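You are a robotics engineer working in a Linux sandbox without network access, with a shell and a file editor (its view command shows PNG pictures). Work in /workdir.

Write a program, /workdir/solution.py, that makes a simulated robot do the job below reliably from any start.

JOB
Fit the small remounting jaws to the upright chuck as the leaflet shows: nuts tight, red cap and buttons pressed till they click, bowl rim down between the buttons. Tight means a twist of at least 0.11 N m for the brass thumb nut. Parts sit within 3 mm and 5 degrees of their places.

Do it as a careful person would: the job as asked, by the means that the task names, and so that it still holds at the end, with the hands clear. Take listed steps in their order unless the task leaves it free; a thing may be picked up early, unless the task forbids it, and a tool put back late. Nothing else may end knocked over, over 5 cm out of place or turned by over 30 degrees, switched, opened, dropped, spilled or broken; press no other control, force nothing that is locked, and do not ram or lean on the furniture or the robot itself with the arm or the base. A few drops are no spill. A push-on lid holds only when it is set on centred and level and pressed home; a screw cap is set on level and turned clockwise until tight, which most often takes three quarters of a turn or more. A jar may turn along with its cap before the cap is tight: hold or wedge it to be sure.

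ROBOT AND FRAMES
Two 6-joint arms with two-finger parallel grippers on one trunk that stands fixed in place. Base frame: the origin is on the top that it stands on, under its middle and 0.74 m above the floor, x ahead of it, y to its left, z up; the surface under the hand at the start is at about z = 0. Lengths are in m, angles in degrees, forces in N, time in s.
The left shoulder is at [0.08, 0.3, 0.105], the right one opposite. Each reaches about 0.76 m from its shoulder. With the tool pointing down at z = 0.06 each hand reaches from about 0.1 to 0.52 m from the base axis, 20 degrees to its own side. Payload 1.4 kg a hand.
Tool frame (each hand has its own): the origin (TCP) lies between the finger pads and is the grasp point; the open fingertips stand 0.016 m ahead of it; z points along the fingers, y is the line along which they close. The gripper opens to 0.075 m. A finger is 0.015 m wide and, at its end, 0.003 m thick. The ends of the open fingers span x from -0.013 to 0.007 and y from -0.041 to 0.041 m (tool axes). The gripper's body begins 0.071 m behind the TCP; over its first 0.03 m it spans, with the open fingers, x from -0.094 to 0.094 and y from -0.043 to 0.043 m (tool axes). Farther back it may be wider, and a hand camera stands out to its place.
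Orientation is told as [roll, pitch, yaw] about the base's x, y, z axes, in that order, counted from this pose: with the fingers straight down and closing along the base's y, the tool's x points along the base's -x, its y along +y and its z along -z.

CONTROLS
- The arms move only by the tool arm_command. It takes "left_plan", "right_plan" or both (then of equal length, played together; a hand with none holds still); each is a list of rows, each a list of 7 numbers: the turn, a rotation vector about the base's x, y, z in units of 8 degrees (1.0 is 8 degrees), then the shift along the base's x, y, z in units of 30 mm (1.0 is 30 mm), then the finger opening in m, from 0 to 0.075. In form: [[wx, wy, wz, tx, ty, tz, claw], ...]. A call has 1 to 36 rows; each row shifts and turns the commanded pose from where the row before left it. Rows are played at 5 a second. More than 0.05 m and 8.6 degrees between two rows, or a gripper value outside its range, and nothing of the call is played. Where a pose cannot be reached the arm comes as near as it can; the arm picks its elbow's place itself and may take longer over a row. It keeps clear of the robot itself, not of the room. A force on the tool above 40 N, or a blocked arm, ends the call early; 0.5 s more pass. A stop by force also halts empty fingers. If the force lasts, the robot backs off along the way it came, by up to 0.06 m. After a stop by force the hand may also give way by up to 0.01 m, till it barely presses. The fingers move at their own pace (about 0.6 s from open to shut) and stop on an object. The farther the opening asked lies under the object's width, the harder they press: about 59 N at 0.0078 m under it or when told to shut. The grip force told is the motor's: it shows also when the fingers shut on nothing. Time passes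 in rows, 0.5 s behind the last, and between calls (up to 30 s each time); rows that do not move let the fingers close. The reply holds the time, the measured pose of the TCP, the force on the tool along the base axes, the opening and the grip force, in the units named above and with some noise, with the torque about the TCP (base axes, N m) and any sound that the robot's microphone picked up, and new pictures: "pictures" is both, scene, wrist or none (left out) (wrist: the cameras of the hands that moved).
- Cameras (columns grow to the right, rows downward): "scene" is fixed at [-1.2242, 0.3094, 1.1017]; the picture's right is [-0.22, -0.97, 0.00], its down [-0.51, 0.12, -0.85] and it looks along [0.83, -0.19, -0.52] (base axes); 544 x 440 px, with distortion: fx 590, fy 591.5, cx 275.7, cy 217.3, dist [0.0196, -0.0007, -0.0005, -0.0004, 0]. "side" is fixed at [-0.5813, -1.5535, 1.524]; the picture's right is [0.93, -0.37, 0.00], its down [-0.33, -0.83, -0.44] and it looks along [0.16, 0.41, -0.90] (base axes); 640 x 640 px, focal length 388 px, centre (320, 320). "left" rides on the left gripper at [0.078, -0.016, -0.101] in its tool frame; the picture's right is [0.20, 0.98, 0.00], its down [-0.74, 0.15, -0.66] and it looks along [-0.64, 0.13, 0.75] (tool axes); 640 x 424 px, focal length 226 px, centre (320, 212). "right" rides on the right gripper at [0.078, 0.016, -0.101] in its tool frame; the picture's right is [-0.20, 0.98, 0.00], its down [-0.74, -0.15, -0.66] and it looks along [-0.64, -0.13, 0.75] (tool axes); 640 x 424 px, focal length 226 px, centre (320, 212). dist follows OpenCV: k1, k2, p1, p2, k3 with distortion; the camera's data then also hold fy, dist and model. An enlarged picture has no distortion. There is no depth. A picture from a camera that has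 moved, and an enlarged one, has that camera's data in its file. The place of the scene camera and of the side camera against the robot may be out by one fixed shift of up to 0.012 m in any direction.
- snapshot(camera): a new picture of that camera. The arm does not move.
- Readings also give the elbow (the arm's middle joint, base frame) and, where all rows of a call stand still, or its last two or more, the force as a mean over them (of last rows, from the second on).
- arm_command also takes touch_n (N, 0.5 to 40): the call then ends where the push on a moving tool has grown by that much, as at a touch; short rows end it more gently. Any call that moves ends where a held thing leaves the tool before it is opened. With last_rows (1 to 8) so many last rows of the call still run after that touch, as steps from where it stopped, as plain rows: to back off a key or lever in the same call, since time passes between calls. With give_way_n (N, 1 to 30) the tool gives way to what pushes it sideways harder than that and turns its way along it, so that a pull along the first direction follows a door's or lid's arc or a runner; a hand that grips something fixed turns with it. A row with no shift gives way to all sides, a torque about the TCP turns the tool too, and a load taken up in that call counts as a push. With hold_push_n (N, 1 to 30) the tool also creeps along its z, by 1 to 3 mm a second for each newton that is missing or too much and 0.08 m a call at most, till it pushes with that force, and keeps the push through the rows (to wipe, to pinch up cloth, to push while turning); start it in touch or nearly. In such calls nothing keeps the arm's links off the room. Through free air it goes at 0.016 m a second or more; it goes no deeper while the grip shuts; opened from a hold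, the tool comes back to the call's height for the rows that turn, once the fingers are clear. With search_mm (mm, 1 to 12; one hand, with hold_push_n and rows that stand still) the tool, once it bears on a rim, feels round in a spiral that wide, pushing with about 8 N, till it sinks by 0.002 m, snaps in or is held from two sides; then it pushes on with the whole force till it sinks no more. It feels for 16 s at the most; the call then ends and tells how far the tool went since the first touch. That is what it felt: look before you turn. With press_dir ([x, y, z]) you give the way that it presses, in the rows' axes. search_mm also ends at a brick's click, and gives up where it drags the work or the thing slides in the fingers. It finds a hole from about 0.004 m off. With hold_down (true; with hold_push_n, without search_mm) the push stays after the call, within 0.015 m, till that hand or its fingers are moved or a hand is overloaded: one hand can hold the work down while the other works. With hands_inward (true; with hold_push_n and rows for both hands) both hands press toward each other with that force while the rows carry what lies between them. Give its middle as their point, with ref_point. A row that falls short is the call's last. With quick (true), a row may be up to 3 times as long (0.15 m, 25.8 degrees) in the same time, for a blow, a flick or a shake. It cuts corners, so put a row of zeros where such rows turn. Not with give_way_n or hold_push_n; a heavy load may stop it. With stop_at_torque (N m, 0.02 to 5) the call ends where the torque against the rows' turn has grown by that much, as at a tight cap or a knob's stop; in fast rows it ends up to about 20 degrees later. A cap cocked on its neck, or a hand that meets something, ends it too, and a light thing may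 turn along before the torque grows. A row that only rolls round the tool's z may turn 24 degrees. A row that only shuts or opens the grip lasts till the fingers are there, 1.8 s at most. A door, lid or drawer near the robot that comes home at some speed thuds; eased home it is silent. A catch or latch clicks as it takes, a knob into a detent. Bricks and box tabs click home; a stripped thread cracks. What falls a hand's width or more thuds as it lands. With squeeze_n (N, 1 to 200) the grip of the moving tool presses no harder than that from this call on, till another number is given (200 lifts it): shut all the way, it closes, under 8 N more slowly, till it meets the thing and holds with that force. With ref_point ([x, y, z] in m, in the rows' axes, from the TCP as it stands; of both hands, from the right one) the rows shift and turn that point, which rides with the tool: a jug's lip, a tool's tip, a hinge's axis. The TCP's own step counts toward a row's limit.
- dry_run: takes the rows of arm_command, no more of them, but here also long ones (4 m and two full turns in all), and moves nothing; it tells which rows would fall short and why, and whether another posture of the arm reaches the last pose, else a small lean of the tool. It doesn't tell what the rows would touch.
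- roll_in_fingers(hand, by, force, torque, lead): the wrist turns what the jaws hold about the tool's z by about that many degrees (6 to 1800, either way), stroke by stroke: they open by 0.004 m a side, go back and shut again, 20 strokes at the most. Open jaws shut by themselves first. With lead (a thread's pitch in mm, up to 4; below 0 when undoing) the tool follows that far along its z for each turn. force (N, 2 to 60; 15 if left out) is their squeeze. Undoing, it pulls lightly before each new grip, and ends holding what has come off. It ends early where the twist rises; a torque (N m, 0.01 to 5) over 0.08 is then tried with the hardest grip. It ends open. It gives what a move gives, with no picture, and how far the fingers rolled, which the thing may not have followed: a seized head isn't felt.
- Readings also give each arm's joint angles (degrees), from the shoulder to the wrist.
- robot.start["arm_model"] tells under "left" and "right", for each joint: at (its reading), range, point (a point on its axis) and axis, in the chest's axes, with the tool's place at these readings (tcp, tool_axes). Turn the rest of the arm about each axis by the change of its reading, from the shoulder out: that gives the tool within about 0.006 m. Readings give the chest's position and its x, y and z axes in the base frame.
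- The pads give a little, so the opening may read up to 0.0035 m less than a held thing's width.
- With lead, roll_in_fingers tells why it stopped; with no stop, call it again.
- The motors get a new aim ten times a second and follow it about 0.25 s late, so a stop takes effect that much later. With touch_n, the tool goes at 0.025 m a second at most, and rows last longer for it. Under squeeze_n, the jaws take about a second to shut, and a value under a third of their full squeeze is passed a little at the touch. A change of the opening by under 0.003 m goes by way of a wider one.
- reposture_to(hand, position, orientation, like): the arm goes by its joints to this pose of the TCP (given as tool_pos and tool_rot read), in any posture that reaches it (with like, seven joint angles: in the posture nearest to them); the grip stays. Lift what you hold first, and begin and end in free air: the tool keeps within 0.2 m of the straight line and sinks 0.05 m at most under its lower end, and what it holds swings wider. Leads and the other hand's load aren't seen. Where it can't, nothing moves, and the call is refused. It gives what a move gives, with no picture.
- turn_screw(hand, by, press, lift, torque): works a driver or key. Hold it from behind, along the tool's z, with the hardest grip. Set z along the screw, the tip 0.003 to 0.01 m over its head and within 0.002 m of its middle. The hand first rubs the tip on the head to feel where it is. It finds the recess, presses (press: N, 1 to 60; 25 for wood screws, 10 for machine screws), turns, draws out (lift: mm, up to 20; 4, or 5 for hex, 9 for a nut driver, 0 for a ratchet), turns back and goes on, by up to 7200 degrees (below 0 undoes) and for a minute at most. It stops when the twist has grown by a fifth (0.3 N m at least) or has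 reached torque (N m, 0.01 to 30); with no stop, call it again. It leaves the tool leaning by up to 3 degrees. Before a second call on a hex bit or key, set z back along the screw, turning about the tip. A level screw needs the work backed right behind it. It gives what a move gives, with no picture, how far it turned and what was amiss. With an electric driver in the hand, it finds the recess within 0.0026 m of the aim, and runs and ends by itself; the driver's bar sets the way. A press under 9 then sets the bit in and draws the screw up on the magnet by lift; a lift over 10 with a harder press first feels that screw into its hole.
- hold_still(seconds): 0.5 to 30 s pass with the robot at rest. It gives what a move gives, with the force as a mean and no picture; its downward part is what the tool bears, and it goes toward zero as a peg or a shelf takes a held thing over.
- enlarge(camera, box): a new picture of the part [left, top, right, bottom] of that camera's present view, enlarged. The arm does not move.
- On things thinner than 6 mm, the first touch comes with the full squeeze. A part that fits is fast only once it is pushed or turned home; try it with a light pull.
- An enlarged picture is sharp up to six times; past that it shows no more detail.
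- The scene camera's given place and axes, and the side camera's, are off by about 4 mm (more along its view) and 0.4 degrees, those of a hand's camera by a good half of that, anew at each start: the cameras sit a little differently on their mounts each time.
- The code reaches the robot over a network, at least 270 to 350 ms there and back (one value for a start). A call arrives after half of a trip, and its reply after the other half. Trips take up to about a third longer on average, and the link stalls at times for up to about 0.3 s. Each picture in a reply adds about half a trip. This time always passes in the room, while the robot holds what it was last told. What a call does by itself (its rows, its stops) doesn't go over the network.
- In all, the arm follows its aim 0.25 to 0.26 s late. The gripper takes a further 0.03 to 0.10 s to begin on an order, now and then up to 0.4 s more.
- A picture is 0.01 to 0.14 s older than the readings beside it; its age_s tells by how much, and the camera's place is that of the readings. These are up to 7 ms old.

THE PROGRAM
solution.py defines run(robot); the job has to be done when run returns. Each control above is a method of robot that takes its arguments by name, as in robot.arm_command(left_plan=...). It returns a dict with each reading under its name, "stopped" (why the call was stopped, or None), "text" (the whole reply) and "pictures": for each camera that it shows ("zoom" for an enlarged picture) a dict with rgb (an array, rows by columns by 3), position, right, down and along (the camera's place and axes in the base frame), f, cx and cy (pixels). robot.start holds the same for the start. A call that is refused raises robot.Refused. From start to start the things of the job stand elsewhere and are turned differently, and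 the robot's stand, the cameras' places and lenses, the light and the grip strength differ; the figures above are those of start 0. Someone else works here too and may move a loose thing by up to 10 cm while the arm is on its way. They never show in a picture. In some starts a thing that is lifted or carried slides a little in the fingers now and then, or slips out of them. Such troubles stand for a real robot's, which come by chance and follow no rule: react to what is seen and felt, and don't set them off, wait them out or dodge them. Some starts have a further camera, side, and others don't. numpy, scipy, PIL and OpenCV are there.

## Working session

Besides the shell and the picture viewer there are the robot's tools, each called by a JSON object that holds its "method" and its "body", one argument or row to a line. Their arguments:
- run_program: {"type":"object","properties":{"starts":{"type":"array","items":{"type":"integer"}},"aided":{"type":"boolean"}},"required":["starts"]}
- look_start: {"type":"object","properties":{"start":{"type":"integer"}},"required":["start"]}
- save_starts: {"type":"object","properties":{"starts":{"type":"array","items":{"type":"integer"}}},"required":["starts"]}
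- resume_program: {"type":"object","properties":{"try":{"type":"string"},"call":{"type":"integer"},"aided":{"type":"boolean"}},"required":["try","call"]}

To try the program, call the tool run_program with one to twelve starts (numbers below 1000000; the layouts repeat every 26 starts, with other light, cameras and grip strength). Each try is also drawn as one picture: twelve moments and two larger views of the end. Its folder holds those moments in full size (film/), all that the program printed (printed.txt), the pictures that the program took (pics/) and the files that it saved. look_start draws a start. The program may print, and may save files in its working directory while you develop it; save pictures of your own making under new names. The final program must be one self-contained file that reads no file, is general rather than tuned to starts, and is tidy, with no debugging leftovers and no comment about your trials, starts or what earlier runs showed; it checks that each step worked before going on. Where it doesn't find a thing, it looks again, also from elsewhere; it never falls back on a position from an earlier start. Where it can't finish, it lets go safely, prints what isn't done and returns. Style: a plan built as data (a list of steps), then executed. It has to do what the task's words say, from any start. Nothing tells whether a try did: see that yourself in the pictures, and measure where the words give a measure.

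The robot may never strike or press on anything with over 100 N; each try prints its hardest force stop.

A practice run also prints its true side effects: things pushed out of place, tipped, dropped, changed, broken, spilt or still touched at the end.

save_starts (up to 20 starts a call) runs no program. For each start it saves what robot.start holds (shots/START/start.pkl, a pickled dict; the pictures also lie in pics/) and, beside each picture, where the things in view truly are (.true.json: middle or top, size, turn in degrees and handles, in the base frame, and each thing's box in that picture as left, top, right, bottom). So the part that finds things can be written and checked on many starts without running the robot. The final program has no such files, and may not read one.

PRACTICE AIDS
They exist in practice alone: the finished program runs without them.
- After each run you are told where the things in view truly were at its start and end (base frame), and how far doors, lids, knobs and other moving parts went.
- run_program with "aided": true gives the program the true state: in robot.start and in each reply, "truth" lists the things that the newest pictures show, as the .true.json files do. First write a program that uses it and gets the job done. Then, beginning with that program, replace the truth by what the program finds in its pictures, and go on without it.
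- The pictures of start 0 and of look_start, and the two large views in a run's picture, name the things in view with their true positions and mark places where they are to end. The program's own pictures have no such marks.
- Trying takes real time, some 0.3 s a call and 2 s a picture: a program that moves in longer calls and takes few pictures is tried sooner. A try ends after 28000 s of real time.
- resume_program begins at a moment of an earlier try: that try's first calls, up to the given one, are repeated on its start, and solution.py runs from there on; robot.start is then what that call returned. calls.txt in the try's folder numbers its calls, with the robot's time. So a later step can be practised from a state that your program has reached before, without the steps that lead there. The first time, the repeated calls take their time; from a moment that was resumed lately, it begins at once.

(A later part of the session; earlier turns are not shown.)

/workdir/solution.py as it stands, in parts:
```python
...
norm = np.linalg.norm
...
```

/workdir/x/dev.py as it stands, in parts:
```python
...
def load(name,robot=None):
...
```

{"method": "run_program", "body": {
  "starts": [271,272,273,274,275,276,277,278,279,280,281,282]
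}}

```text
start 271: the program ran to its end; ended at 1491 s after 790 calls; force stops 0; side effects: none; picture: runs/063_start271/film.png
truly, at the start (base frame, m): small plywood quarter middle [0.252, -0.19, 0.006], turned -68.0 degrees; small plywood quarter middle [0.386, -0.306, 0.006], turned -122.0 degrees; small plywood quarter middle [0.501, -0.26, 0.006], turned -90.0 degrees; small plywood quarter middle [0.173, 0.066, 0.006], turned -36.0 degrees; rough ash bowl middle [0.586, 0.323, 0.032], turned -96.0 degrees; red dust cap middle [0.36, 0.094, 0.023], turned -94.0 degrees; brass thumb nut middle [0.33, 0.265, 0.025], turned -94.0 degrees; black jaw button middle [0.372, 0.262, 0.021], turned -94.0 degrees; black jaw button middle [0.414, 0.259, 0.021], turned -94.0 degrees; brass thumb nut middle [0.327, 0.223, 0.025], turned -94.0 degrees; black jaw button middle [0.369, 0.22, 0.021], turned -94.0 degrees; black jaw button middle [0.411, 0.217, 0.021], turned -94.0 degrees; black jaw button middle [0.366, 0.178, 0.021], turned -94.0 degrees; black jaw button middle [0.408, 0.175, 0.021], turned -94.0 degrees; black jaw button middle [0.363, 0.136, 0.021], turned -94.0 degrees; black jaw button middle [0.405, 0.133, 0.021], turned -94.0 degrees
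truly, at the end (base frame, m): small plywood quarter middle [0.348, -0.118, 0.078], turned -180.0 degrees; small plywood quarter middle [0.406, -0.06, 0.078], turned -89.0 degrees; small plywood quarter middle [0.29, -0.06, 0.078], turned 90.0 degrees; small plywood quarter middle [0.348, -0.002, 0.078], turned 1.0 degrees; rough ash bowl middle [0.347, -0.06, 0.116], turned -157.0 degrees; black jaw button middle [0.378, 0.014, 0.087], turned -148.0 degrees; black jaw button middle [0.421, -0.029, 0.087], turned -118.0 degrees; black jaw button middle [0.274, -0.091, 0.087], turned -149.0 degrees; black jaw button middle [0.318, -0.134, 0.087], turned -133.0 degrees
Trouble: the left hand stopped: stopped in row 8 (left hand): the held thing left the tool; the commanded pose is now the measured one
Trouble: the left hand stopped: stopped in row 7 (left hand): the held thing left the tool; the commanded pose is now the measured one
Trouble: the left hand stopped: stopped in row 7 (left hand): the held thing left the tool; the commanded pose is now the measured one
All steps are done.

start 272: the program ran to its end; ended at 1450 s after 774 calls; force stops 0; side effects: none; picture: runs/063_start272/film.png
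truly, at the start (base frame, m): small plywood quarter middle [0.143, -0.162, 0.006], turned 128.0 degrees; small plywood quarter middle [0.324, -0.236, 0.006], turned -110.0 degrees; small plywood quarter middle [0.437, -0.316, 0.006], turned -96.0 degrees; small plywood quarter middle [0.466, 0.178, 0.006], turned -100.0 degrees; rough ash bowl middle [0.399, 0.381, 0.032], turned -107.0 degrees; red dust cap middle [0.273, 0.04, 0.023], turned -84.0 degrees; brass thumb nut middle [0.214, 0.203, 0.025], turned -84.0 degrees; black jaw button middle [0.256, 0.207, 0.021], turned -84.0 degrees; black jaw button middle [0.298, 0.212, 0.021], turned -84.0 degrees; brass thumb nut middle [0.218, 0.161, 0.025], turned -84.0 degrees; black jaw button middle [0.26, 0.165, 0.021], turned -84.0 degrees; black jaw button middle [0.302, 0.17, 0.021], turned -84.0 degrees; brass thumb nut middle [0.223, 0.119, 0.025], turned -84.0 degrees; black jaw button middle [0.265, 0.124, 0.021], turned -84.0 degrees; black jaw button middle [0.306, 0.128, 0.021], turned -84.0 degrees; brass thumb nut middle [0.227, 0.077, 0.025], turned -84.0 degrees
truly, at the end (base frame, m): small plywood quarter middle [0.29, -0.06, 0.078], turned 90.0 degrees; small plywood quarter middle [0.406, -0.06, 0.078], turned -89.0 degrees; small plywood quarter middle [0.348, -0.118, 0.078], turned 180.0 degrees; small plywood quarter middle [0.348, -0.002, 0.078], turned 0.0 degrees; rough ash bowl middle [0.348, -0.06, 0.116], turned 179.0 degrees; black jaw button middle [0.378, 0.014, 0.087], turned -89.0 degrees; black jaw button middle [0.274, -0.03, 0.087], turned -121.0 degrees; black jaw button middle [0.421, -0.029, 0.087], turned -105.0 degrees; black jaw button middle [0.275, -0.091, 0.087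], turned -120.0 degrees; black jaw button middle [0.317, 0.014, 0.087], turned -106.0 degrees; black jaw button middle [0.317, -0.134, 0.087], turned -107.0 degrees
All steps are done.

start 273: the program ran to its end; ended at 1429 s after 690 calls; force stops 0; side effects: none; picture: runs/063_start273/film.png
truly, at the start (base frame, m): small plywood quarter middle [0.146, -0.188, 0.006], turned 4.0 degrees; small plywood quarter middle [0.299, -0.244, 0.006], turned -96.0 degrees; small plywood quarter middle [0.401, -0.26, 0.006], turned -90.0 degrees; small plywood quarter middle [0.368, 0.193, 0.006], turned -87.0 degrees; rough ash bowl middle [0.504, 0.3, 0.032], turned -96.0 degrees; button board middle [0.231, 0.189, 0.009], turned -85.0 degrees; leaflet middle [0.543, -0.06, 0.133], turned -90.0 degrees; walnut floor disc middle [0.403, -0.55, 0.012], turned -90.0 degrees; padauk wedge middle [0.263, -0.515, 0.012], turned -90.0 degrees; maple wedge middle [0.193, -0.515, 0.012], turned -90.0 degrees; maple wedge middle [0.263, -0.6, 0.012], turned -90.0 degrees; walnut wedge middle [0.193, -0.6, 0.012], turned -90.0 degrees
truly, at the end (base frame, m): small plywood quarter middle [0.306, -0.06, 0.078], turned -90.0 degrees; small plywood quarter middle [0.248, -0.118, 0.078], turned 180.0 degrees; small plywood quarter middle [0.19, -0.06, 0.078], turned 90.0 degrees; small plywood quarter middle [0.248, -0.002, 0.078], turned 0.0 degrees; rough ash bowl middle [0.248, -0.06, 0.116], turned -157.0 degrees; black jaw button middle [0.174, -0.091, 0.087], turned -138.0 degrees; black jaw button middle [0.278, 0.014, 0.087], turned -124.0 degrees; black jaw button middle [0.322, -0.09, 0.087], turned -124.0 degrees; black jaw button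 middle [0.322, -0.029, 0.087], turned -110.0 degrees; black jaw button middle [0.217, -0.134, 0.087], turned -124.0 degrees
All steps are done.

start 274: the program ran to its end; ended at 1504 s after 810 calls; force stops 0; side effects: none; picture: runs/063_start274/film.png
truly, at the start (base frame, m): small plywood quarter middle [0.144, -0.162, 0.006], turned 169.0 degrees; small plywood quarter middle [0.397, -0.254, 0.006], turned 155.0 degrees; small plywood quarter middle [0.452, -0.063, 0.006], turned 109.0 degrees; small plywood quarter middle [0.459, 0.142, 0.006], turned -60.0 degrees; rough ash bowl middle [0.449, 0.335, 0.032], turned -107.0 degrees; red dust cap middle [0.178, -0.007, 0.023], turned -123.0 degrees; padauk wedge middle [0.363, -0.515, 0.012], turned -90.0 degrees; maple wedge middle [0.293, -0.515, 0.012], turned -90.0 degrees; walnut floor disc middle [0.503, -0.55, 0.012], turned -90.0 degrees; button board middle [0.224, 0.063, 0.009], turned -123.0 degrees; maple wedge middle [0.363, -0.6, 0.012], turned -90.0 degrees; walnut wedge middle [0.293, -0.6, 0.012], turned -90.0 degrees; leaflet middle [0.65, -0.043, 0.133], turned -89.0 degrees
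truly, at the end (base frame, m): small plywood quarter middle [0.29, -0.06, 0.078], turned 90.0 degrees; small plywood quarter middle [0.406, -0.06, 0.078], turned -90.0 degrees; small plywood quarter middle [0.348, -0.118, 0.078], turned -180.0 degrees; small plywood quarter middle [0.348, -0.002, 0.078], turned 1.0 degrees; rough ash bowl middle [0.348, -0.06, 0.116], turned 177.0 degrees; red dust cap middle [0.348, -0.06, 0.069], turned -138.0 degrees; black jaw button middle [0.422, -0.029, 0.087], turned -145.0 degrees; black jaw button middle [0.422, -0.09, 0.087], turned -160.0 degrees; black jaw button middle [0.274, -0.091, 0.087], turned -145.0 degrees; black jaw button middle [0.378, 0.014, 0.087], turned -115.0 degrees; black jaw button middle [0.318, -0.134, 0.087], turned -146.0 degrees
Trouble: the left hand stopped: stopped in row 9 (left hand): the held thing left the tool; the commanded pose is now the measured one
All steps are done.

start 275: the program ran to its end; ended at 1438 s after 740 calls; force stops 0; side effects: none; picture: runs/063_start275/film.png
truly, at the start (base frame, m): small plywood quarter middle [0.159, -0.399, 0.006], turned -175.0 degrees; small plywood quarter middle [0.315, -0.351, 0.006], turned 118.0 degrees; small plywood quarter middle [0.469, -0.36, 0.006], turned -84.0 degrees; small plywood quarter middle [0.428, 0.055, 0.006], turned -82.0 degrees; rough ash bowl middle [0.541, 0.245, 0.032], turned -96.0 degrees; red dust cap middle [0.297, 0.046, 0.023], turned -79.0 degrees; brass thumb nut middle [0.223, 0.202, 0.025], turned -79.0 degrees; black jaw button middle [0.264, 0.211, 0.021], turned -79.0 degrees; black jaw button middle [0.305, 0.219, 0.021], turned -79.0 degrees; brass thumb nut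 middle [0.231, 0.161, 0.025], turned -79.0 degrees; black jaw button middle [0.272, 0.169, 0.021], turned -79.0 degrees; black jaw button middle [0.313, 0.178, 0.021], turned -79.0 degrees; brass thumb nut middle [0.239, 0.12, 0.025], turned -79.0 degrees; black jaw button middle [0.28, 0.128, 0.021], turned -79.0 degrees; black jaw button middle [0.322, 0.137, 0.021], turned -79.0 degrees; brass thumb nut middle [0.248, 0.079, 0.025], turned -79.0 degrees
truly, at the end (base frame, m): small plywood quarter middle [0.348, -0.218, 0.078], turned 180.0 degrees; small plywood quarter middle [0.406, -0.16, 0.078], turned -90.0 degrees; small plywood quarter middle [0.29, -0.16, 0.078], turned 90.0 degrees; small plywood quarter middle [0.348, -0.102, 0.078], turned 0.0 degrees; rough ash bowl middle [0.348, -0.16, 0.116], turned -142.0 degrees; red dust cap middle [0.348, -0.16, 0.069], turned -108.0 degrees; brass thumb nut middle [0.348, -0.114, 0.091], turned -103.0 degrees; black jaw button middle [0.318, -0.086, 0.087], turned -101.0 degrees; black jaw button middle [0.274, -0.129, 0.087], turned -130.0 degrees; brass thumb nut middle [0.394, -0.16, 0.091], turned -119.0 degrees; black jaw button middle [0.422, -0.129, 0.087], turned -116.0 degrees; black jaw button middle [0.379, -0.086, 0.087], turned -101.0 degrees; brass thumb nut middle [0.348, -0.206, 0.091], turned -102.0 degrees; black jaw button middle [0.378, -0.234, 0.087], turned -132.0 degrees; black jaw button middle [0.274, -0.191, 0.087], turned -116.0 degrees; brass thumb nut middle [0.302, -0.16, 0.091], turned -87.0 degrees
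All steps are done.

start 276: the program ran to its end; ended at 1360 s after 714 calls; force stops 0; side effects: none; picture: runs/063_start276/film.png
truly, at the start (base frame, m): small plywood quarter middle [0.126, -0.01, 0.006], turned -118.0 degrees; small plywood quarter middle [0.482, 0.15, 0.006], turned -94.0 degrees; small plywood quarter middle [0.217, 0.269, 0.006], turned 176.0 degrees; small plywood quarter middle [0.47, 0.417, 0.006], turned -82.0 degrees; rough ash bowl middle [0.574, 0.625, 0.032], turned -101.0 degrees; red dust cap middle [0.343, 0.422, 0.023], turned -56.0 degrees; brass thumb nut middle [0.204, 0.553, 0.025], turned 145.0 degrees; black jaw button middle [0.248, 0.562, 0.021], turned -56.0 degrees; black jaw button middle [0.283, 0.585, 0.021], turned -56.0 degrees; brass thumb nut middle [0.237, 0.503, 0.025], turned -56.0 degrees; black jaw button middle [0.272, 0.527, 0.021], turned -56.0 degrees; brass thumb nut middle [0.261, 0.468, 0.025], turned -56.0 degrees; black jaw button middle [0.296, 0.492, 0.021], turned -56.0 degrees; brass thumb nut middle [0.284, 0.434, 0.025], turned -56.0 degrees; black jaw button middle [0.319, 0.457, 0.021], turned -56.0 degrees; maple wedge middle [0.363, -0.3, 0.012], turned -90.0 degrees
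truly, at the end (base frame, m): small plywood quarter middle [0.406, 0.24, 0.078], turned -90.0 degrees; small plywood quarter middle [0.348, 0.298, 0.078], turned 0.0 degrees; small plywood quarter middle [0.29, 0.24, 0.078], turned 90.0 degrees; small plywood quarter middle [0.348, 0.182, 0.078], turned 180.0 degrees; rough ash bowl middle [0.348, 0.24, 0.116], turned -146.0 degrees; red dust cap middle [0.348, 0.24, 0.069], turned -86.0 degrees; black jaw button middle [0.379, 0.314, 0.087], turned -94.0 degrees; black jaw button middle [0.378, 0.166, 0.087], turned -124.0 degrees; black jaw button middle [0.317, 0.166, 0.087], turned -123.0 degrees; black jaw button middle [0.318, 0.314, 0.087], turned -78.0 degrees
All steps are done.

start 277: the program ran to its end; ended at 1326 s after 713 calls; force stops 0; side effects: none; picture: runs/063_start277/film.png
truly, at the start (base frame, m): small plywood quarter middle [0.151, -0.145, 0.006], turned -141.0 degrees; small plywood quarter middle [0.471, -0.151, 0.006], turned -93.0 degrees; small plywood quarter middle [0.494, -0.325, 0.006], turned -97.0 degrees; small plywood quarter middle [0.424, 0.049, 0.006], turned -78.0 degrees; rough ash bowl middle [0.539, 0.246, 0.032], turned -84.0 degrees; red dust cap middle [0.283, -0.029, 0.023], turned -87.0 degrees; brass thumb nut middle [0.232, 0.137, 0.025], turned -87.0 degrees; black jaw button middle [0.274, 0.139, 0.021], turned -87.0 degrees; black jaw button middle [0.316, 0.141, 0.021], turned -87.0 degrees; brass thumb nut middle [0.235, 0.095, 0.025], turned -87.0 degrees; black jaw button middle [0.276, 0.097, 0.021], turned -87.0 degrees; black jaw button middle [0.318, 0.1, 0.021], turned -87.0 degrees; brass thumb nut middle [0.237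, 0.053, 0.025], turned -87.0 degrees; black jaw button middle [0.279, 0.055, 0.021], turned -87.0 degrees; black jaw button middle [0.321, 0.058, 0.021], turned -87.0 degrees; brass thumb nut middle [0.239, 0.011, 0.025], turned -87.0 degrees
truly, at the end (base frame, m): small plywood quarter middle [0.406, -0.16, 0.078], turned -90.0 degrees; small plywood quarter middle [0.348, -0.218, 0.078], turned -180.0 degrees; small plywood quarter middle [0.29, -0.16, 0.078], turned 90.0 degrees; small plywood quarter middle [0.348, -0.102, 0.078], turned 0.0 degrees; rough ash bowl middle [0.348, -0.16, 0.116], turned -142.0 degrees; black jaw button middle [0.422, -0.129, 0.087], turned -125.0 degrees; black jaw button middle [0.317, -0.087, 0.087], turned -110.0 degrees; black jaw button middle [0.318, -0.234, 0.087], turned -141.0 degrees; black jaw button middle [0.274, -0.129, 0.087], turned -95.0 degrees; black jaw button middle [0.378, -0.086, 0.087], turned -110.0 degrees; black jaw button middle [0.274, -0.19, 0.087], turned -111.0 degrees
All steps are done.

start 278: the program ran to its end; ended at 1403 s after 761 calls; force stops 0; side effects: none; picture: runs/063_start278/film.png
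truly, at the start (base frame, m): small plywood quarter middle [0.126, -0.099, 0.006], turned 95.0 degrees; small plywood quarter middle [0.321, -0.134, 0.006], turned -101.0 degrees; small plywood quarter middle [0.474, -0.165, 0.006], turned -89.0 degrees; small plywood quarter middle [0.496, 0.143, 0.006], turned -88.0 degrees; rough ash bowl middle [0.555, 0.428, 0.032], turned -114.0 degrees; black jaw button middle [0.31, 0.262, 0.021], turned -62.0 degrees; black jaw button middle [0.33, 0.224, 0.021], turned -62.0 degrees; padauk wedge middle [0.363, -0.415, 0.012], turned -90.0 degrees; button board middle [0.273, 0.242, 0.009], turned -62.0 degrees; maple wedge middle [0.293, -0.415, 0.012], turned -90.0 degrees; walnut floor disc middle [0.503, -0.45, 0.012], turned -90.0 degrees; maple wedge middle [0.363, -0.5, 0.012], turned -90.0 degrees; walnut wedge middle [0.293, -0.5, 0.012], turned -90.0 degrees; leaflet middle [0.648, 0.048, 0.133], turned -89.0 degrees
truly, at the end (base frame, m): small plywood quarter middle [0.29, 0.04, 0.078], turned 90.0 degrees; small plywood quarter middle [0.406, 0.04, 0.078], turned -89.0 degrees; small plywood quarter middle [0.348, -0.018, 0.078], turned -180.0 degrees; small plywood quarter middle [0.348, 0.098, 0.078], turned 1.0 degrees; rough ash bowl middle [0.347, 0.04, 0.116], turned 172.0 degrees; black jaw button middle [0.318, -0.034, 0.087], turned -129.0 degrees; black jaw button middle [0.378, 0.114, 0.087], turned -84.0 degrees; black jaw button middle [0.421, 0.071, 0.087], turned -84.0 degrees; black jaw button middle [0.274, 0.009, 0.087], turned -100.0 degrees
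Trouble: a quarter is not where it was
All steps are done.

start 279: the program ran to its end; ended at 1454 s after 790 calls; force stops 0; side effects: none; picture: runs/063_start279/film.png
truly, at the start (base frame, m): small plywood quarter middle [0.252, -0.322, 0.006], turned 23.0 degrees; small plywood quarter middle [0.388, -0.376, 0.006], turned -94.0 degrees; small plywood quarter middle [0.485, -0.353, 0.006], turned -90.0 degrees; small plywood quarter middle [0.17, 0.077, 0.006], turned 156.0 degrees; rough ash bowl middle [0.563, 0.222, 0.032], turned -80.0 degrees; red dust cap middle [0.361, 0.025, 0.023], turned -88.0 degrees; brass thumb nut middle [0.292, 0.202, 0.025], turned -1.0 degrees; black jaw button middle [0.354, 0.193, 0.021], turned -88.0 degrees; black jaw button middle [0.396, 0.195, 0.021], turned -88.0 degrees; brass thumb nut middle [0.314, 0.149, 0.025], turned -88.0 degrees; black jaw button middle [0.356, 0.151, 0.021], turned -88.0 degrees; black jaw button middle [0.398, 0.153, 0.021], turned -88.0 degrees; brass thumb nut middle [0.315, 0.107, 0.025], turned -88.0 degrees; black jaw button middle [0.357, 0.109, 0.021], turned -88.0 degrees; black jaw button middle [0.399, 0.111, 0.021], turned -88.0 degrees; brass thumb nut middle [0.302, 0.054, 0.025], turned -103.0 degrees
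truly, at the end (base frame, m): small plywood quarter middle [0.406, -0.16, 0.078], turned -90.0 degrees; small plywood quarter middle [0.348, -0.102, 0.078], turned 0.0 degrees; small plywood quarter middle [0.348, -0.218, 0.078], turned 180.0 degrees; small plywood quarter middle [0.29, -0.16, 0.078], turned 90.0 degrees; rough ash bowl middle [0.349, -0.161, 0.116], turned -126.0 degrees; red dust cap middle [0.348, -0.16, 0.069], turned -119.0 degrees; brass thumb nut middle [0.348, -0.114, 0.091], turned -12.0 degrees; black jaw button middle [0.317, -0.087, 0.087], turned -97.0 degrees; black jaw button middle [0.378, -0.086, 0.087], turned -110.0 degrees; brass thumb nut middle [0.394, -0.16, 0.091], turned -96.0 degrees; black jaw button middle [0.422, -0.191, 0.087], turned -95.0 degrees; black jaw button middle [0.274, -0.129, 0.087], turned -142.0 degrees; brass thumb nut middle [0.302, -0.16, 0.091], turned -99.0 degrees; black jaw button middle [0.379, -0.234, 0.087], turned -157.0 degrees; black jaw button middle [0.422, -0.129, 0.087], turned -142.0 degrees; brass thumb nut middle [0.348, -0.206, 0.091], turned -126.0 degrees
Trouble: a quarter is not where it was
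Trouble: the right hand can't get there
Trouble: the right hand can't get there
Trouble: a button is not where it was
Trouble: a button is not where it was
All steps are done.

start 280: the program ran to its end; ended at 1299 s after 672 calls; force stops 0; side effects: none; picture: runs/063_start280/film.png
truly, at the start (base frame, m): small plywood quarter middle [0.165, -0.216, 0.006], turned 2.0 degrees; small plywood quarter middle [0.148, -0.405, 0.006], turned -10.0 degrees; small plywood quarter middle [0.355, -0.388, 0.006], turned 119.0 degrees; small plywood quarter middle [0.396, 0.132, 0.006], turned -91.0 degrees; rough ash bowl middle [0.572, 0.218, 0.032], turned -102.0 degrees; red dust cap middle [0.216, -0.047, 0.023], turned -106.0 degrees; brass thumb nut middle [0.213, 0.142, 0.025], turned -41.0 degrees; black jaw button middle [0.262, 0.115, 0.021], turned -106.0 degrees; black jaw button middle [0.302, 0.103, 0.021], turned -106.0 degrees; brass thumb nut middle [0.21, 0.086, 0.025], turned -106.0 degrees; black jaw button middle [0.251, 0.074, 0.021], turned -106.0 degrees; black jaw button middle [0.291, 0.063, 0.021], turned -106.0 degrees; brass thumb nut middle [0.199, 0.046, 0.025], turned -106.0 degrees; black jaw button middle [0.239, 0.034, 0.021], turned -106.0 degrees; black jaw button middle [0.279, 0.023, 0.021], turned -106.0 degrees; brass thumb nut middle [0.187, 0.005, 0.025], turned -106.0 degrees
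truly, at the end (base frame, m): small plywood quarter middle [0.29, -0.16, 0.078], turned 90.0 degrees; small plywood quarter middle [0.406, -0.16, 0.078], turned -90.0 degrees; small plywood quarter middle [0.348, -0.218, 0.078], turned 180.0 degrees; small plywood quarter middle [0.348, -0.102, 0.078], turned 0.0 degrees; rough ash bowl middle [0.347, -0.16, 0.116], turned -147.0 degrees; black jaw button middle [0.318, -0.086, 0.087], turned -130.0 degrees; black jaw button middle [0.422, -0.129, 0.087], turned -145.0 degrees; black jaw button middle [0.379, -0.086, 0.087], turned -130.0 degrees; black jaw button middle [0.317, -0.234, 0.087], turned -159.0 degrees; black jaw button middle [0.274, -0.191, 0.087], turned -143.0 degrees
Trouble: a quarter has turned in the fingers
All steps are done.

start 281: the program ran to its end; ended at 1411 s after 740 calls; force stops 0; side effects: none; picture: runs/063_start281/film.png
truly, at the start (base frame, m): small plywood quarter middle [0.058, -0.167, 0.006], turned -168.0 degrees; small plywood quarter middle [0.312, -0.298, 0.006], turned -66.0 degrees; small plywood quarter middle [0.434, -0.295, 0.006], turned -96.0 degrees; small plywood quarter middle [0.426, 0.068, 0.006], turned -93.0 degrees; rough ash bowl middle [0.47, 0.304, 0.032], turned -55.0 degrees; brass thumb nut middle [0.195, 0.186, 0.025], turned -83.0 degrees; black jaw button middle [0.237, 0.191, 0.021], turned -83.0 degrees; brass thumb nut middle [0.2, 0.144, 0.025], turned -83.0 degrees; brass thumb nut middle [0.205, 0.103, 0.025], turned -83.0 degrees; black jaw button middle [0.247, 0.108, 0.021], turned -83.0 degrees; brass thumb nut middle [0.21, 0.061, 0.025], turned -83.0 degrees; black jaw button middle [0.252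, 0.066, 0.021], turned -83.0 degrees; button board middle [0.247, 0.108, 0.009], turned -83.0 degrees; leaflet middle [0.593, -0.11, 0.133], turned -90.0 degrees; padauk wedge middle [0.313, -0.565, 0.012], turned -90.0 degrees; maple wedge middle [0.243, -0.565, 0.012], turned -90.0 degrees
truly, at the end (base frame, m): small plywood quarter middle [0.356, -0.11, 0.078], turned -90.0 degrees; small plywood quarter middle [0.24, -0.11, 0.078], turned 90.0 degrees; small plywood quarter middle [0.298, -0.168, 0.078], turned -180.0 degrees; small plywood quarter middle [0.298, -0.052, 0.078], turned 0.0 degrees; rough ash bowl middle [0.299, -0.11, 0.116], turned -113.0 degrees; brass thumb nut middle [0.298, -0.156, 0.091], turned -63.0 degrees; black jaw button middle [0.267, -0.037, 0.087], turned -103.0 degrees; black jaw button middle [0.328, -0.036, 0.087], turned -104.0 degrees; brass thumb nut middle [0.252, -0.11, 0.091], turned -63.0 degrees; brass thumb nut middle [0.344, -0.11, 0.091], turned -108.0 degrees; black jaw button middle [0.224, -0.141, 0.087], turned -91.0 degrees; black jaw button middle [0.267, -0.184, 0.087], turned -105.0 degrees; brass thumb nut middle [0.298, -0.064, 0.091], turned -73.0 degrees; black jaw button middle [0.372, -0.141, 0.087], turned -105.0 degrees; black jaw button middle [0.372, -0.08, 0.087], turned -106.0 degrees
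Trouble: the right hand stopped: stopped in row 16 (right hand): the held thing left the tool; the commanded pose is now the measured one
Trouble: the right hand stopped: stopped in row 7 (right hand): the held thing left the tool; the commanded pose is now the measured one
Trouble: a quarter has turned in the fingers
All steps are done.

start 282: the program ran to its end; ended at 1469 s after 800 calls; force stops 0; side effects: none; picture: runs/063_start282/film.png
truly, at the start (base frame, m): small plywood quarter middle [0.301, -0.333, 0.006], turned -71.0 degrees; small plywood quarter middle [0.463, 0.034, 0.006], turned -88.0 degrees; small plywood quarter middle [0.455, -0.302, 0.006], turned -68.0 degrees; small plywood quarter middle [0.204, -0.095, 0.006], turned -91.0 degrees; rough ash bowl middle [0.575, 0.294, 0.032], turned 44.0 degrees; red dust cap middle [0.252, 0.122, 0.023], turned -122.0 degrees; brass thumb nut middle [0.305, 0.287, 0.025], turned -122.0 degrees; black jaw button middle [0.341, 0.264, 0.021], turned -122.0 degrees; black jaw button middle [0.376, 0.242, 0.021], turned -122.0 degrees; brass thumb nut middle [0.283, 0.251, 0.025], turned -122.0 degrees; black jaw button middle [0.318, 0.229, 0.021], turned -122.0 degrees; black jaw button middle [0.354, 0.206, 0.021], turned -122.0 degrees; brass thumb nut middle [0.261, 0.215, 0.025], turned -122.0 degrees; black jaw button middle [0.296, 0.193, 0.021], turned -122.0 degrees; black jaw button middle [0.332, 0.171, 0.021], turned -122.0 degrees; brass thumb nut middle [0.227, 0.18, 0.025], turned 96.0 degrees
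truly, at the end (base frame, m): small plywood quarter middle [0.29, -0.06, 0.078], turned 90.0 degrees; small plywood quarter middle [0.348, -0.002, 0.078], turned 1.0 degrees; small plywood quarter middle [0.406, -0.06, 0.078], turned -89.0 degrees; small plywood quarter middle [0.348, -0.118, 0.078], turned -180.0 degrees; rough ash bowl middle [0.348, -0.059, 0.116], turned 0.0 degrees; red dust cap middle [0.348, -0.06, 0.069], turned -136.0 degrees; black jaw button middle [0.378, 0.014, 0.087], turned -155.0 degrees; black jaw button middle [0.318, -0.134, 0.087], turned -173.0 degrees; brass thumb nut middle [0.348, -0.014, 0.091], turned -136.0 degrees; black jaw button middle [0.421, -0.029, 0.087], turned -142.0 degrees; black jaw button middle [0.274, -0.091, 0.087], turned -172.0 degrees; brass thumb nut middle [0.302, -0.06, 0.091], turned -131.0 degrees; black jaw button middle [0.317, 0.013, 0.087], turned -143.0 degrees; black jaw button middle [0.274, -0.03, 0.087], turned -159.0 degrees; brass thumb nut middle [0.348, -0.106, 0.091], turned 2.0 degrees; black jaw button middle [0.379, -0.134, 0.087], turned -159.0 degrees
Trouble: the right hand stopped: stopped in row 10 (right hand): the held thing left the tool; the commanded pose is now the measured one
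Trouble: a bowl has turned in the fingers
All steps are done.
```

```bash
cd /workdir; cat > t61.py <<'E'
import glob,sys,json,numpy as np
from PIL import Image, ImageDraw
num=lambda p:int(p.split('/')[-1].split('_')[0])
C={271:(.348,-.06),272:(.348,-.06),273:(.248,-.06),274:(.348,-.06),275:(.348,-.16),276:(.348,.24),277:(.348,-.16),278:(.348,.04),279:(.348,-.16),280:(.348,-.16),281:(.298,-.11),282:(.348,-.06)}
M=Image.new('RGB',(1920,1080));E=Image.new('RGB',(1920,960))
for i,(s,c) in enumerate(C.items()):
    d=f'runs/063_start{s}'
    ps=sorted([p for p in glob.glob(d+'/pics/*.png') if 'zoom' not in p and ('left' in p or 'right' in p)], key=num)
    last=num(ps[-1]);c=np.r_[c,.09];cand=[]
    for k,p in enumerate(ps[:-1]):
        if not last-260<num(p)<last-20: continue
        j=json.load(open(p[:-3]+'json'));v=c-j['position'];z=v@j['along'];x=320+j['f']*(v@j['right'])/z;y=212+j['f']*(v@j['down'])/z
        nxt=json.load(open(ps[k+1][:-3]+'json'))
        if z>0 and y>60 and 150<x<490 and np.linalg.norm(v)<.3 and np.linalg.norm(np.array(nxt['position'])-j['position'])>.06:
            a=np.asarray(Image.open(p).convert('RGB')).astype(float)[max(int(y-40),0):int(y+40),int(x-40):int(x+40)]+5
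            if (a[...,0]/a[...,1]>2).sum()>15: cand.append((p,x,y))
    p,x,y=cand[-1]
    im=Image.open(p).convert('RGB').crop((int(x-160),int(y-130),int(x+160),int(y+110))).resize((480,360),Image.LANCZOS)
    ImageDraw.Draw(im).text((4,4),d[-3:]+' '+p.split('/')[-1]+' of %d'%last,fill='yellow');M.paste(im,((i%4)*480,(i//4)*360))
    z=sorted(glob.glob(d+'/pics/*_zoom.png'), key=num)[-1]
    im=Image.open(z).convert('RGB').resize((480,318));ImageDraw.Draw(im).text((4,4),d[-3:],fill='yellow');E.paste(im,((i%4)*480,(i//4)*320))
M.save('v/pre063.png');E.resize((1440,720)).save('v/end063.png')
E
python3 t61.py; cmp solution.py runs/063_start282/solution.py && cmp solution.py runs/061_start247/solution.py && echo "same file"; cat runs/06[123]_*/printed.txt | grep Trouble | sed 's/left\|right/X/g; s/row [0-9]*/row/' | cut -c1-100 | sort | uniq -c | sort -rn; grep -l "left the tool" runs/06[123]_*/printed.txt | wc -l; grep -l "turned in the fingers" runs/06[123]_*/printed.txt | wc -l
```

```text
same file
     17 Trouble: the X hand can't get there
     11 Trouble: the X hand stopped: stopped in row (X hand): the held thing X the tool; the commanded pose 
      6 Trouble: a quarter is not where it was
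      5 Trouble: a quarter has turned in the fingers
      4 Trouble: a button is not where it was
      2 Trouble: a nut is not where it was
      2 Trouble: a bowl is not where it was
      1 Trouble: the fingers missed a nut
      1 Trouble: the X hand doesn't get to its place
      1 Trouble: a nut doesn't hold on its thread
      1 Trouble: a button has turned in the fingers
      1 Trouble: a button doesn't go into its place
      1 Trouble: a bowl has turned in the fingers
8
7
```

View /workdir/v/pre063.png

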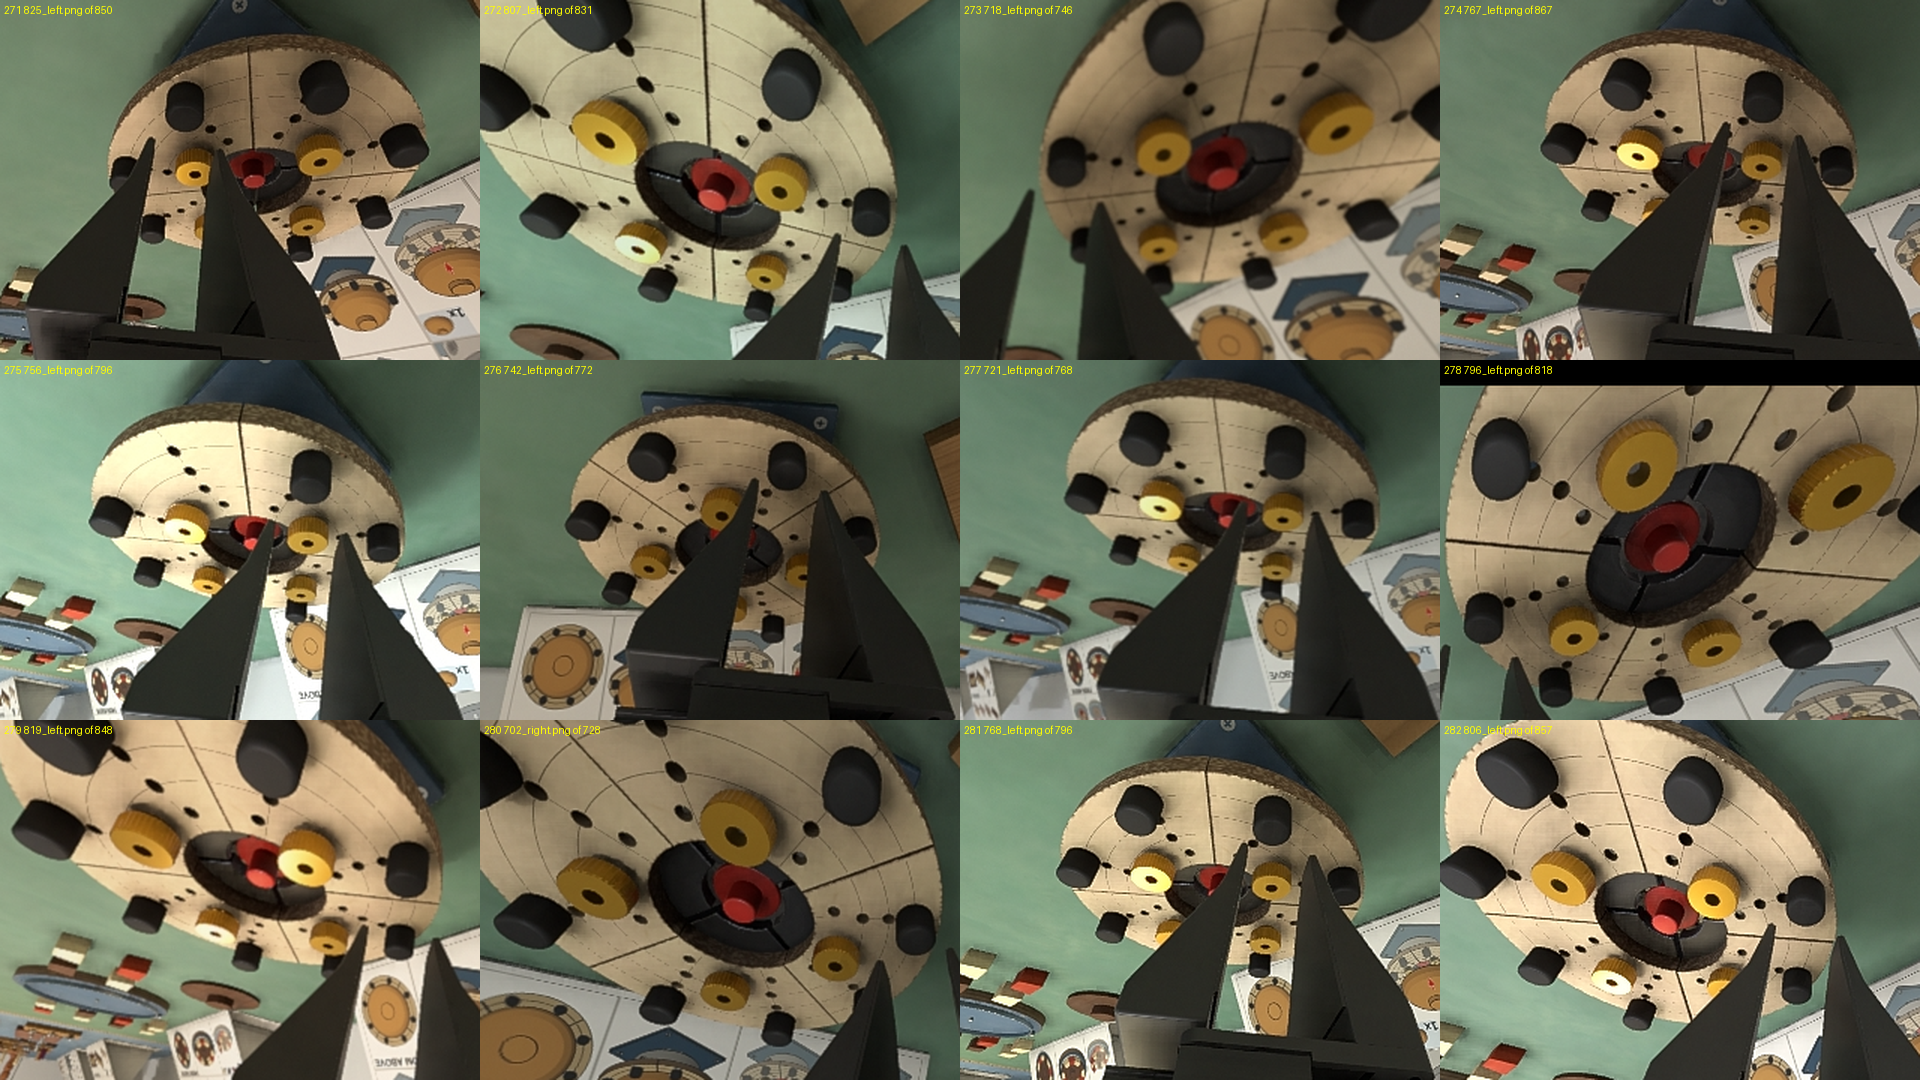

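View /workdir/v/end063.png

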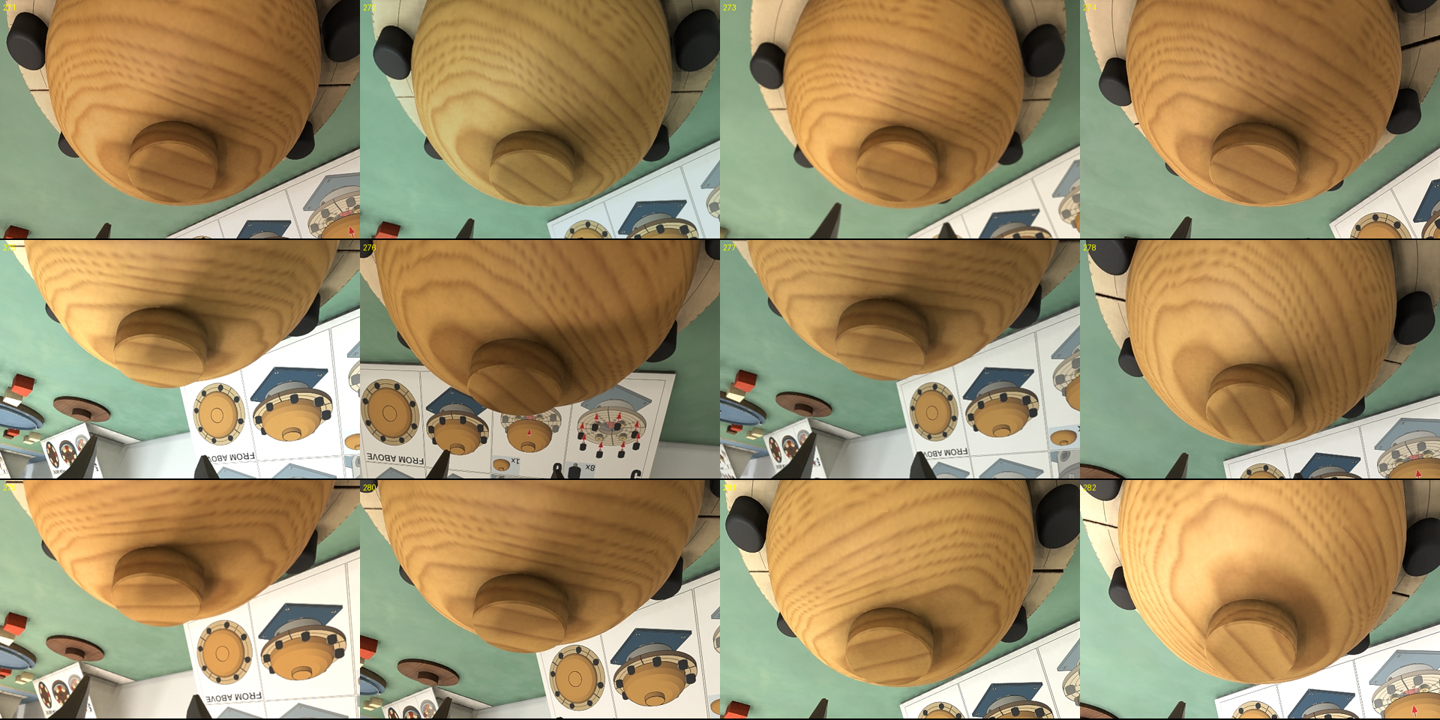

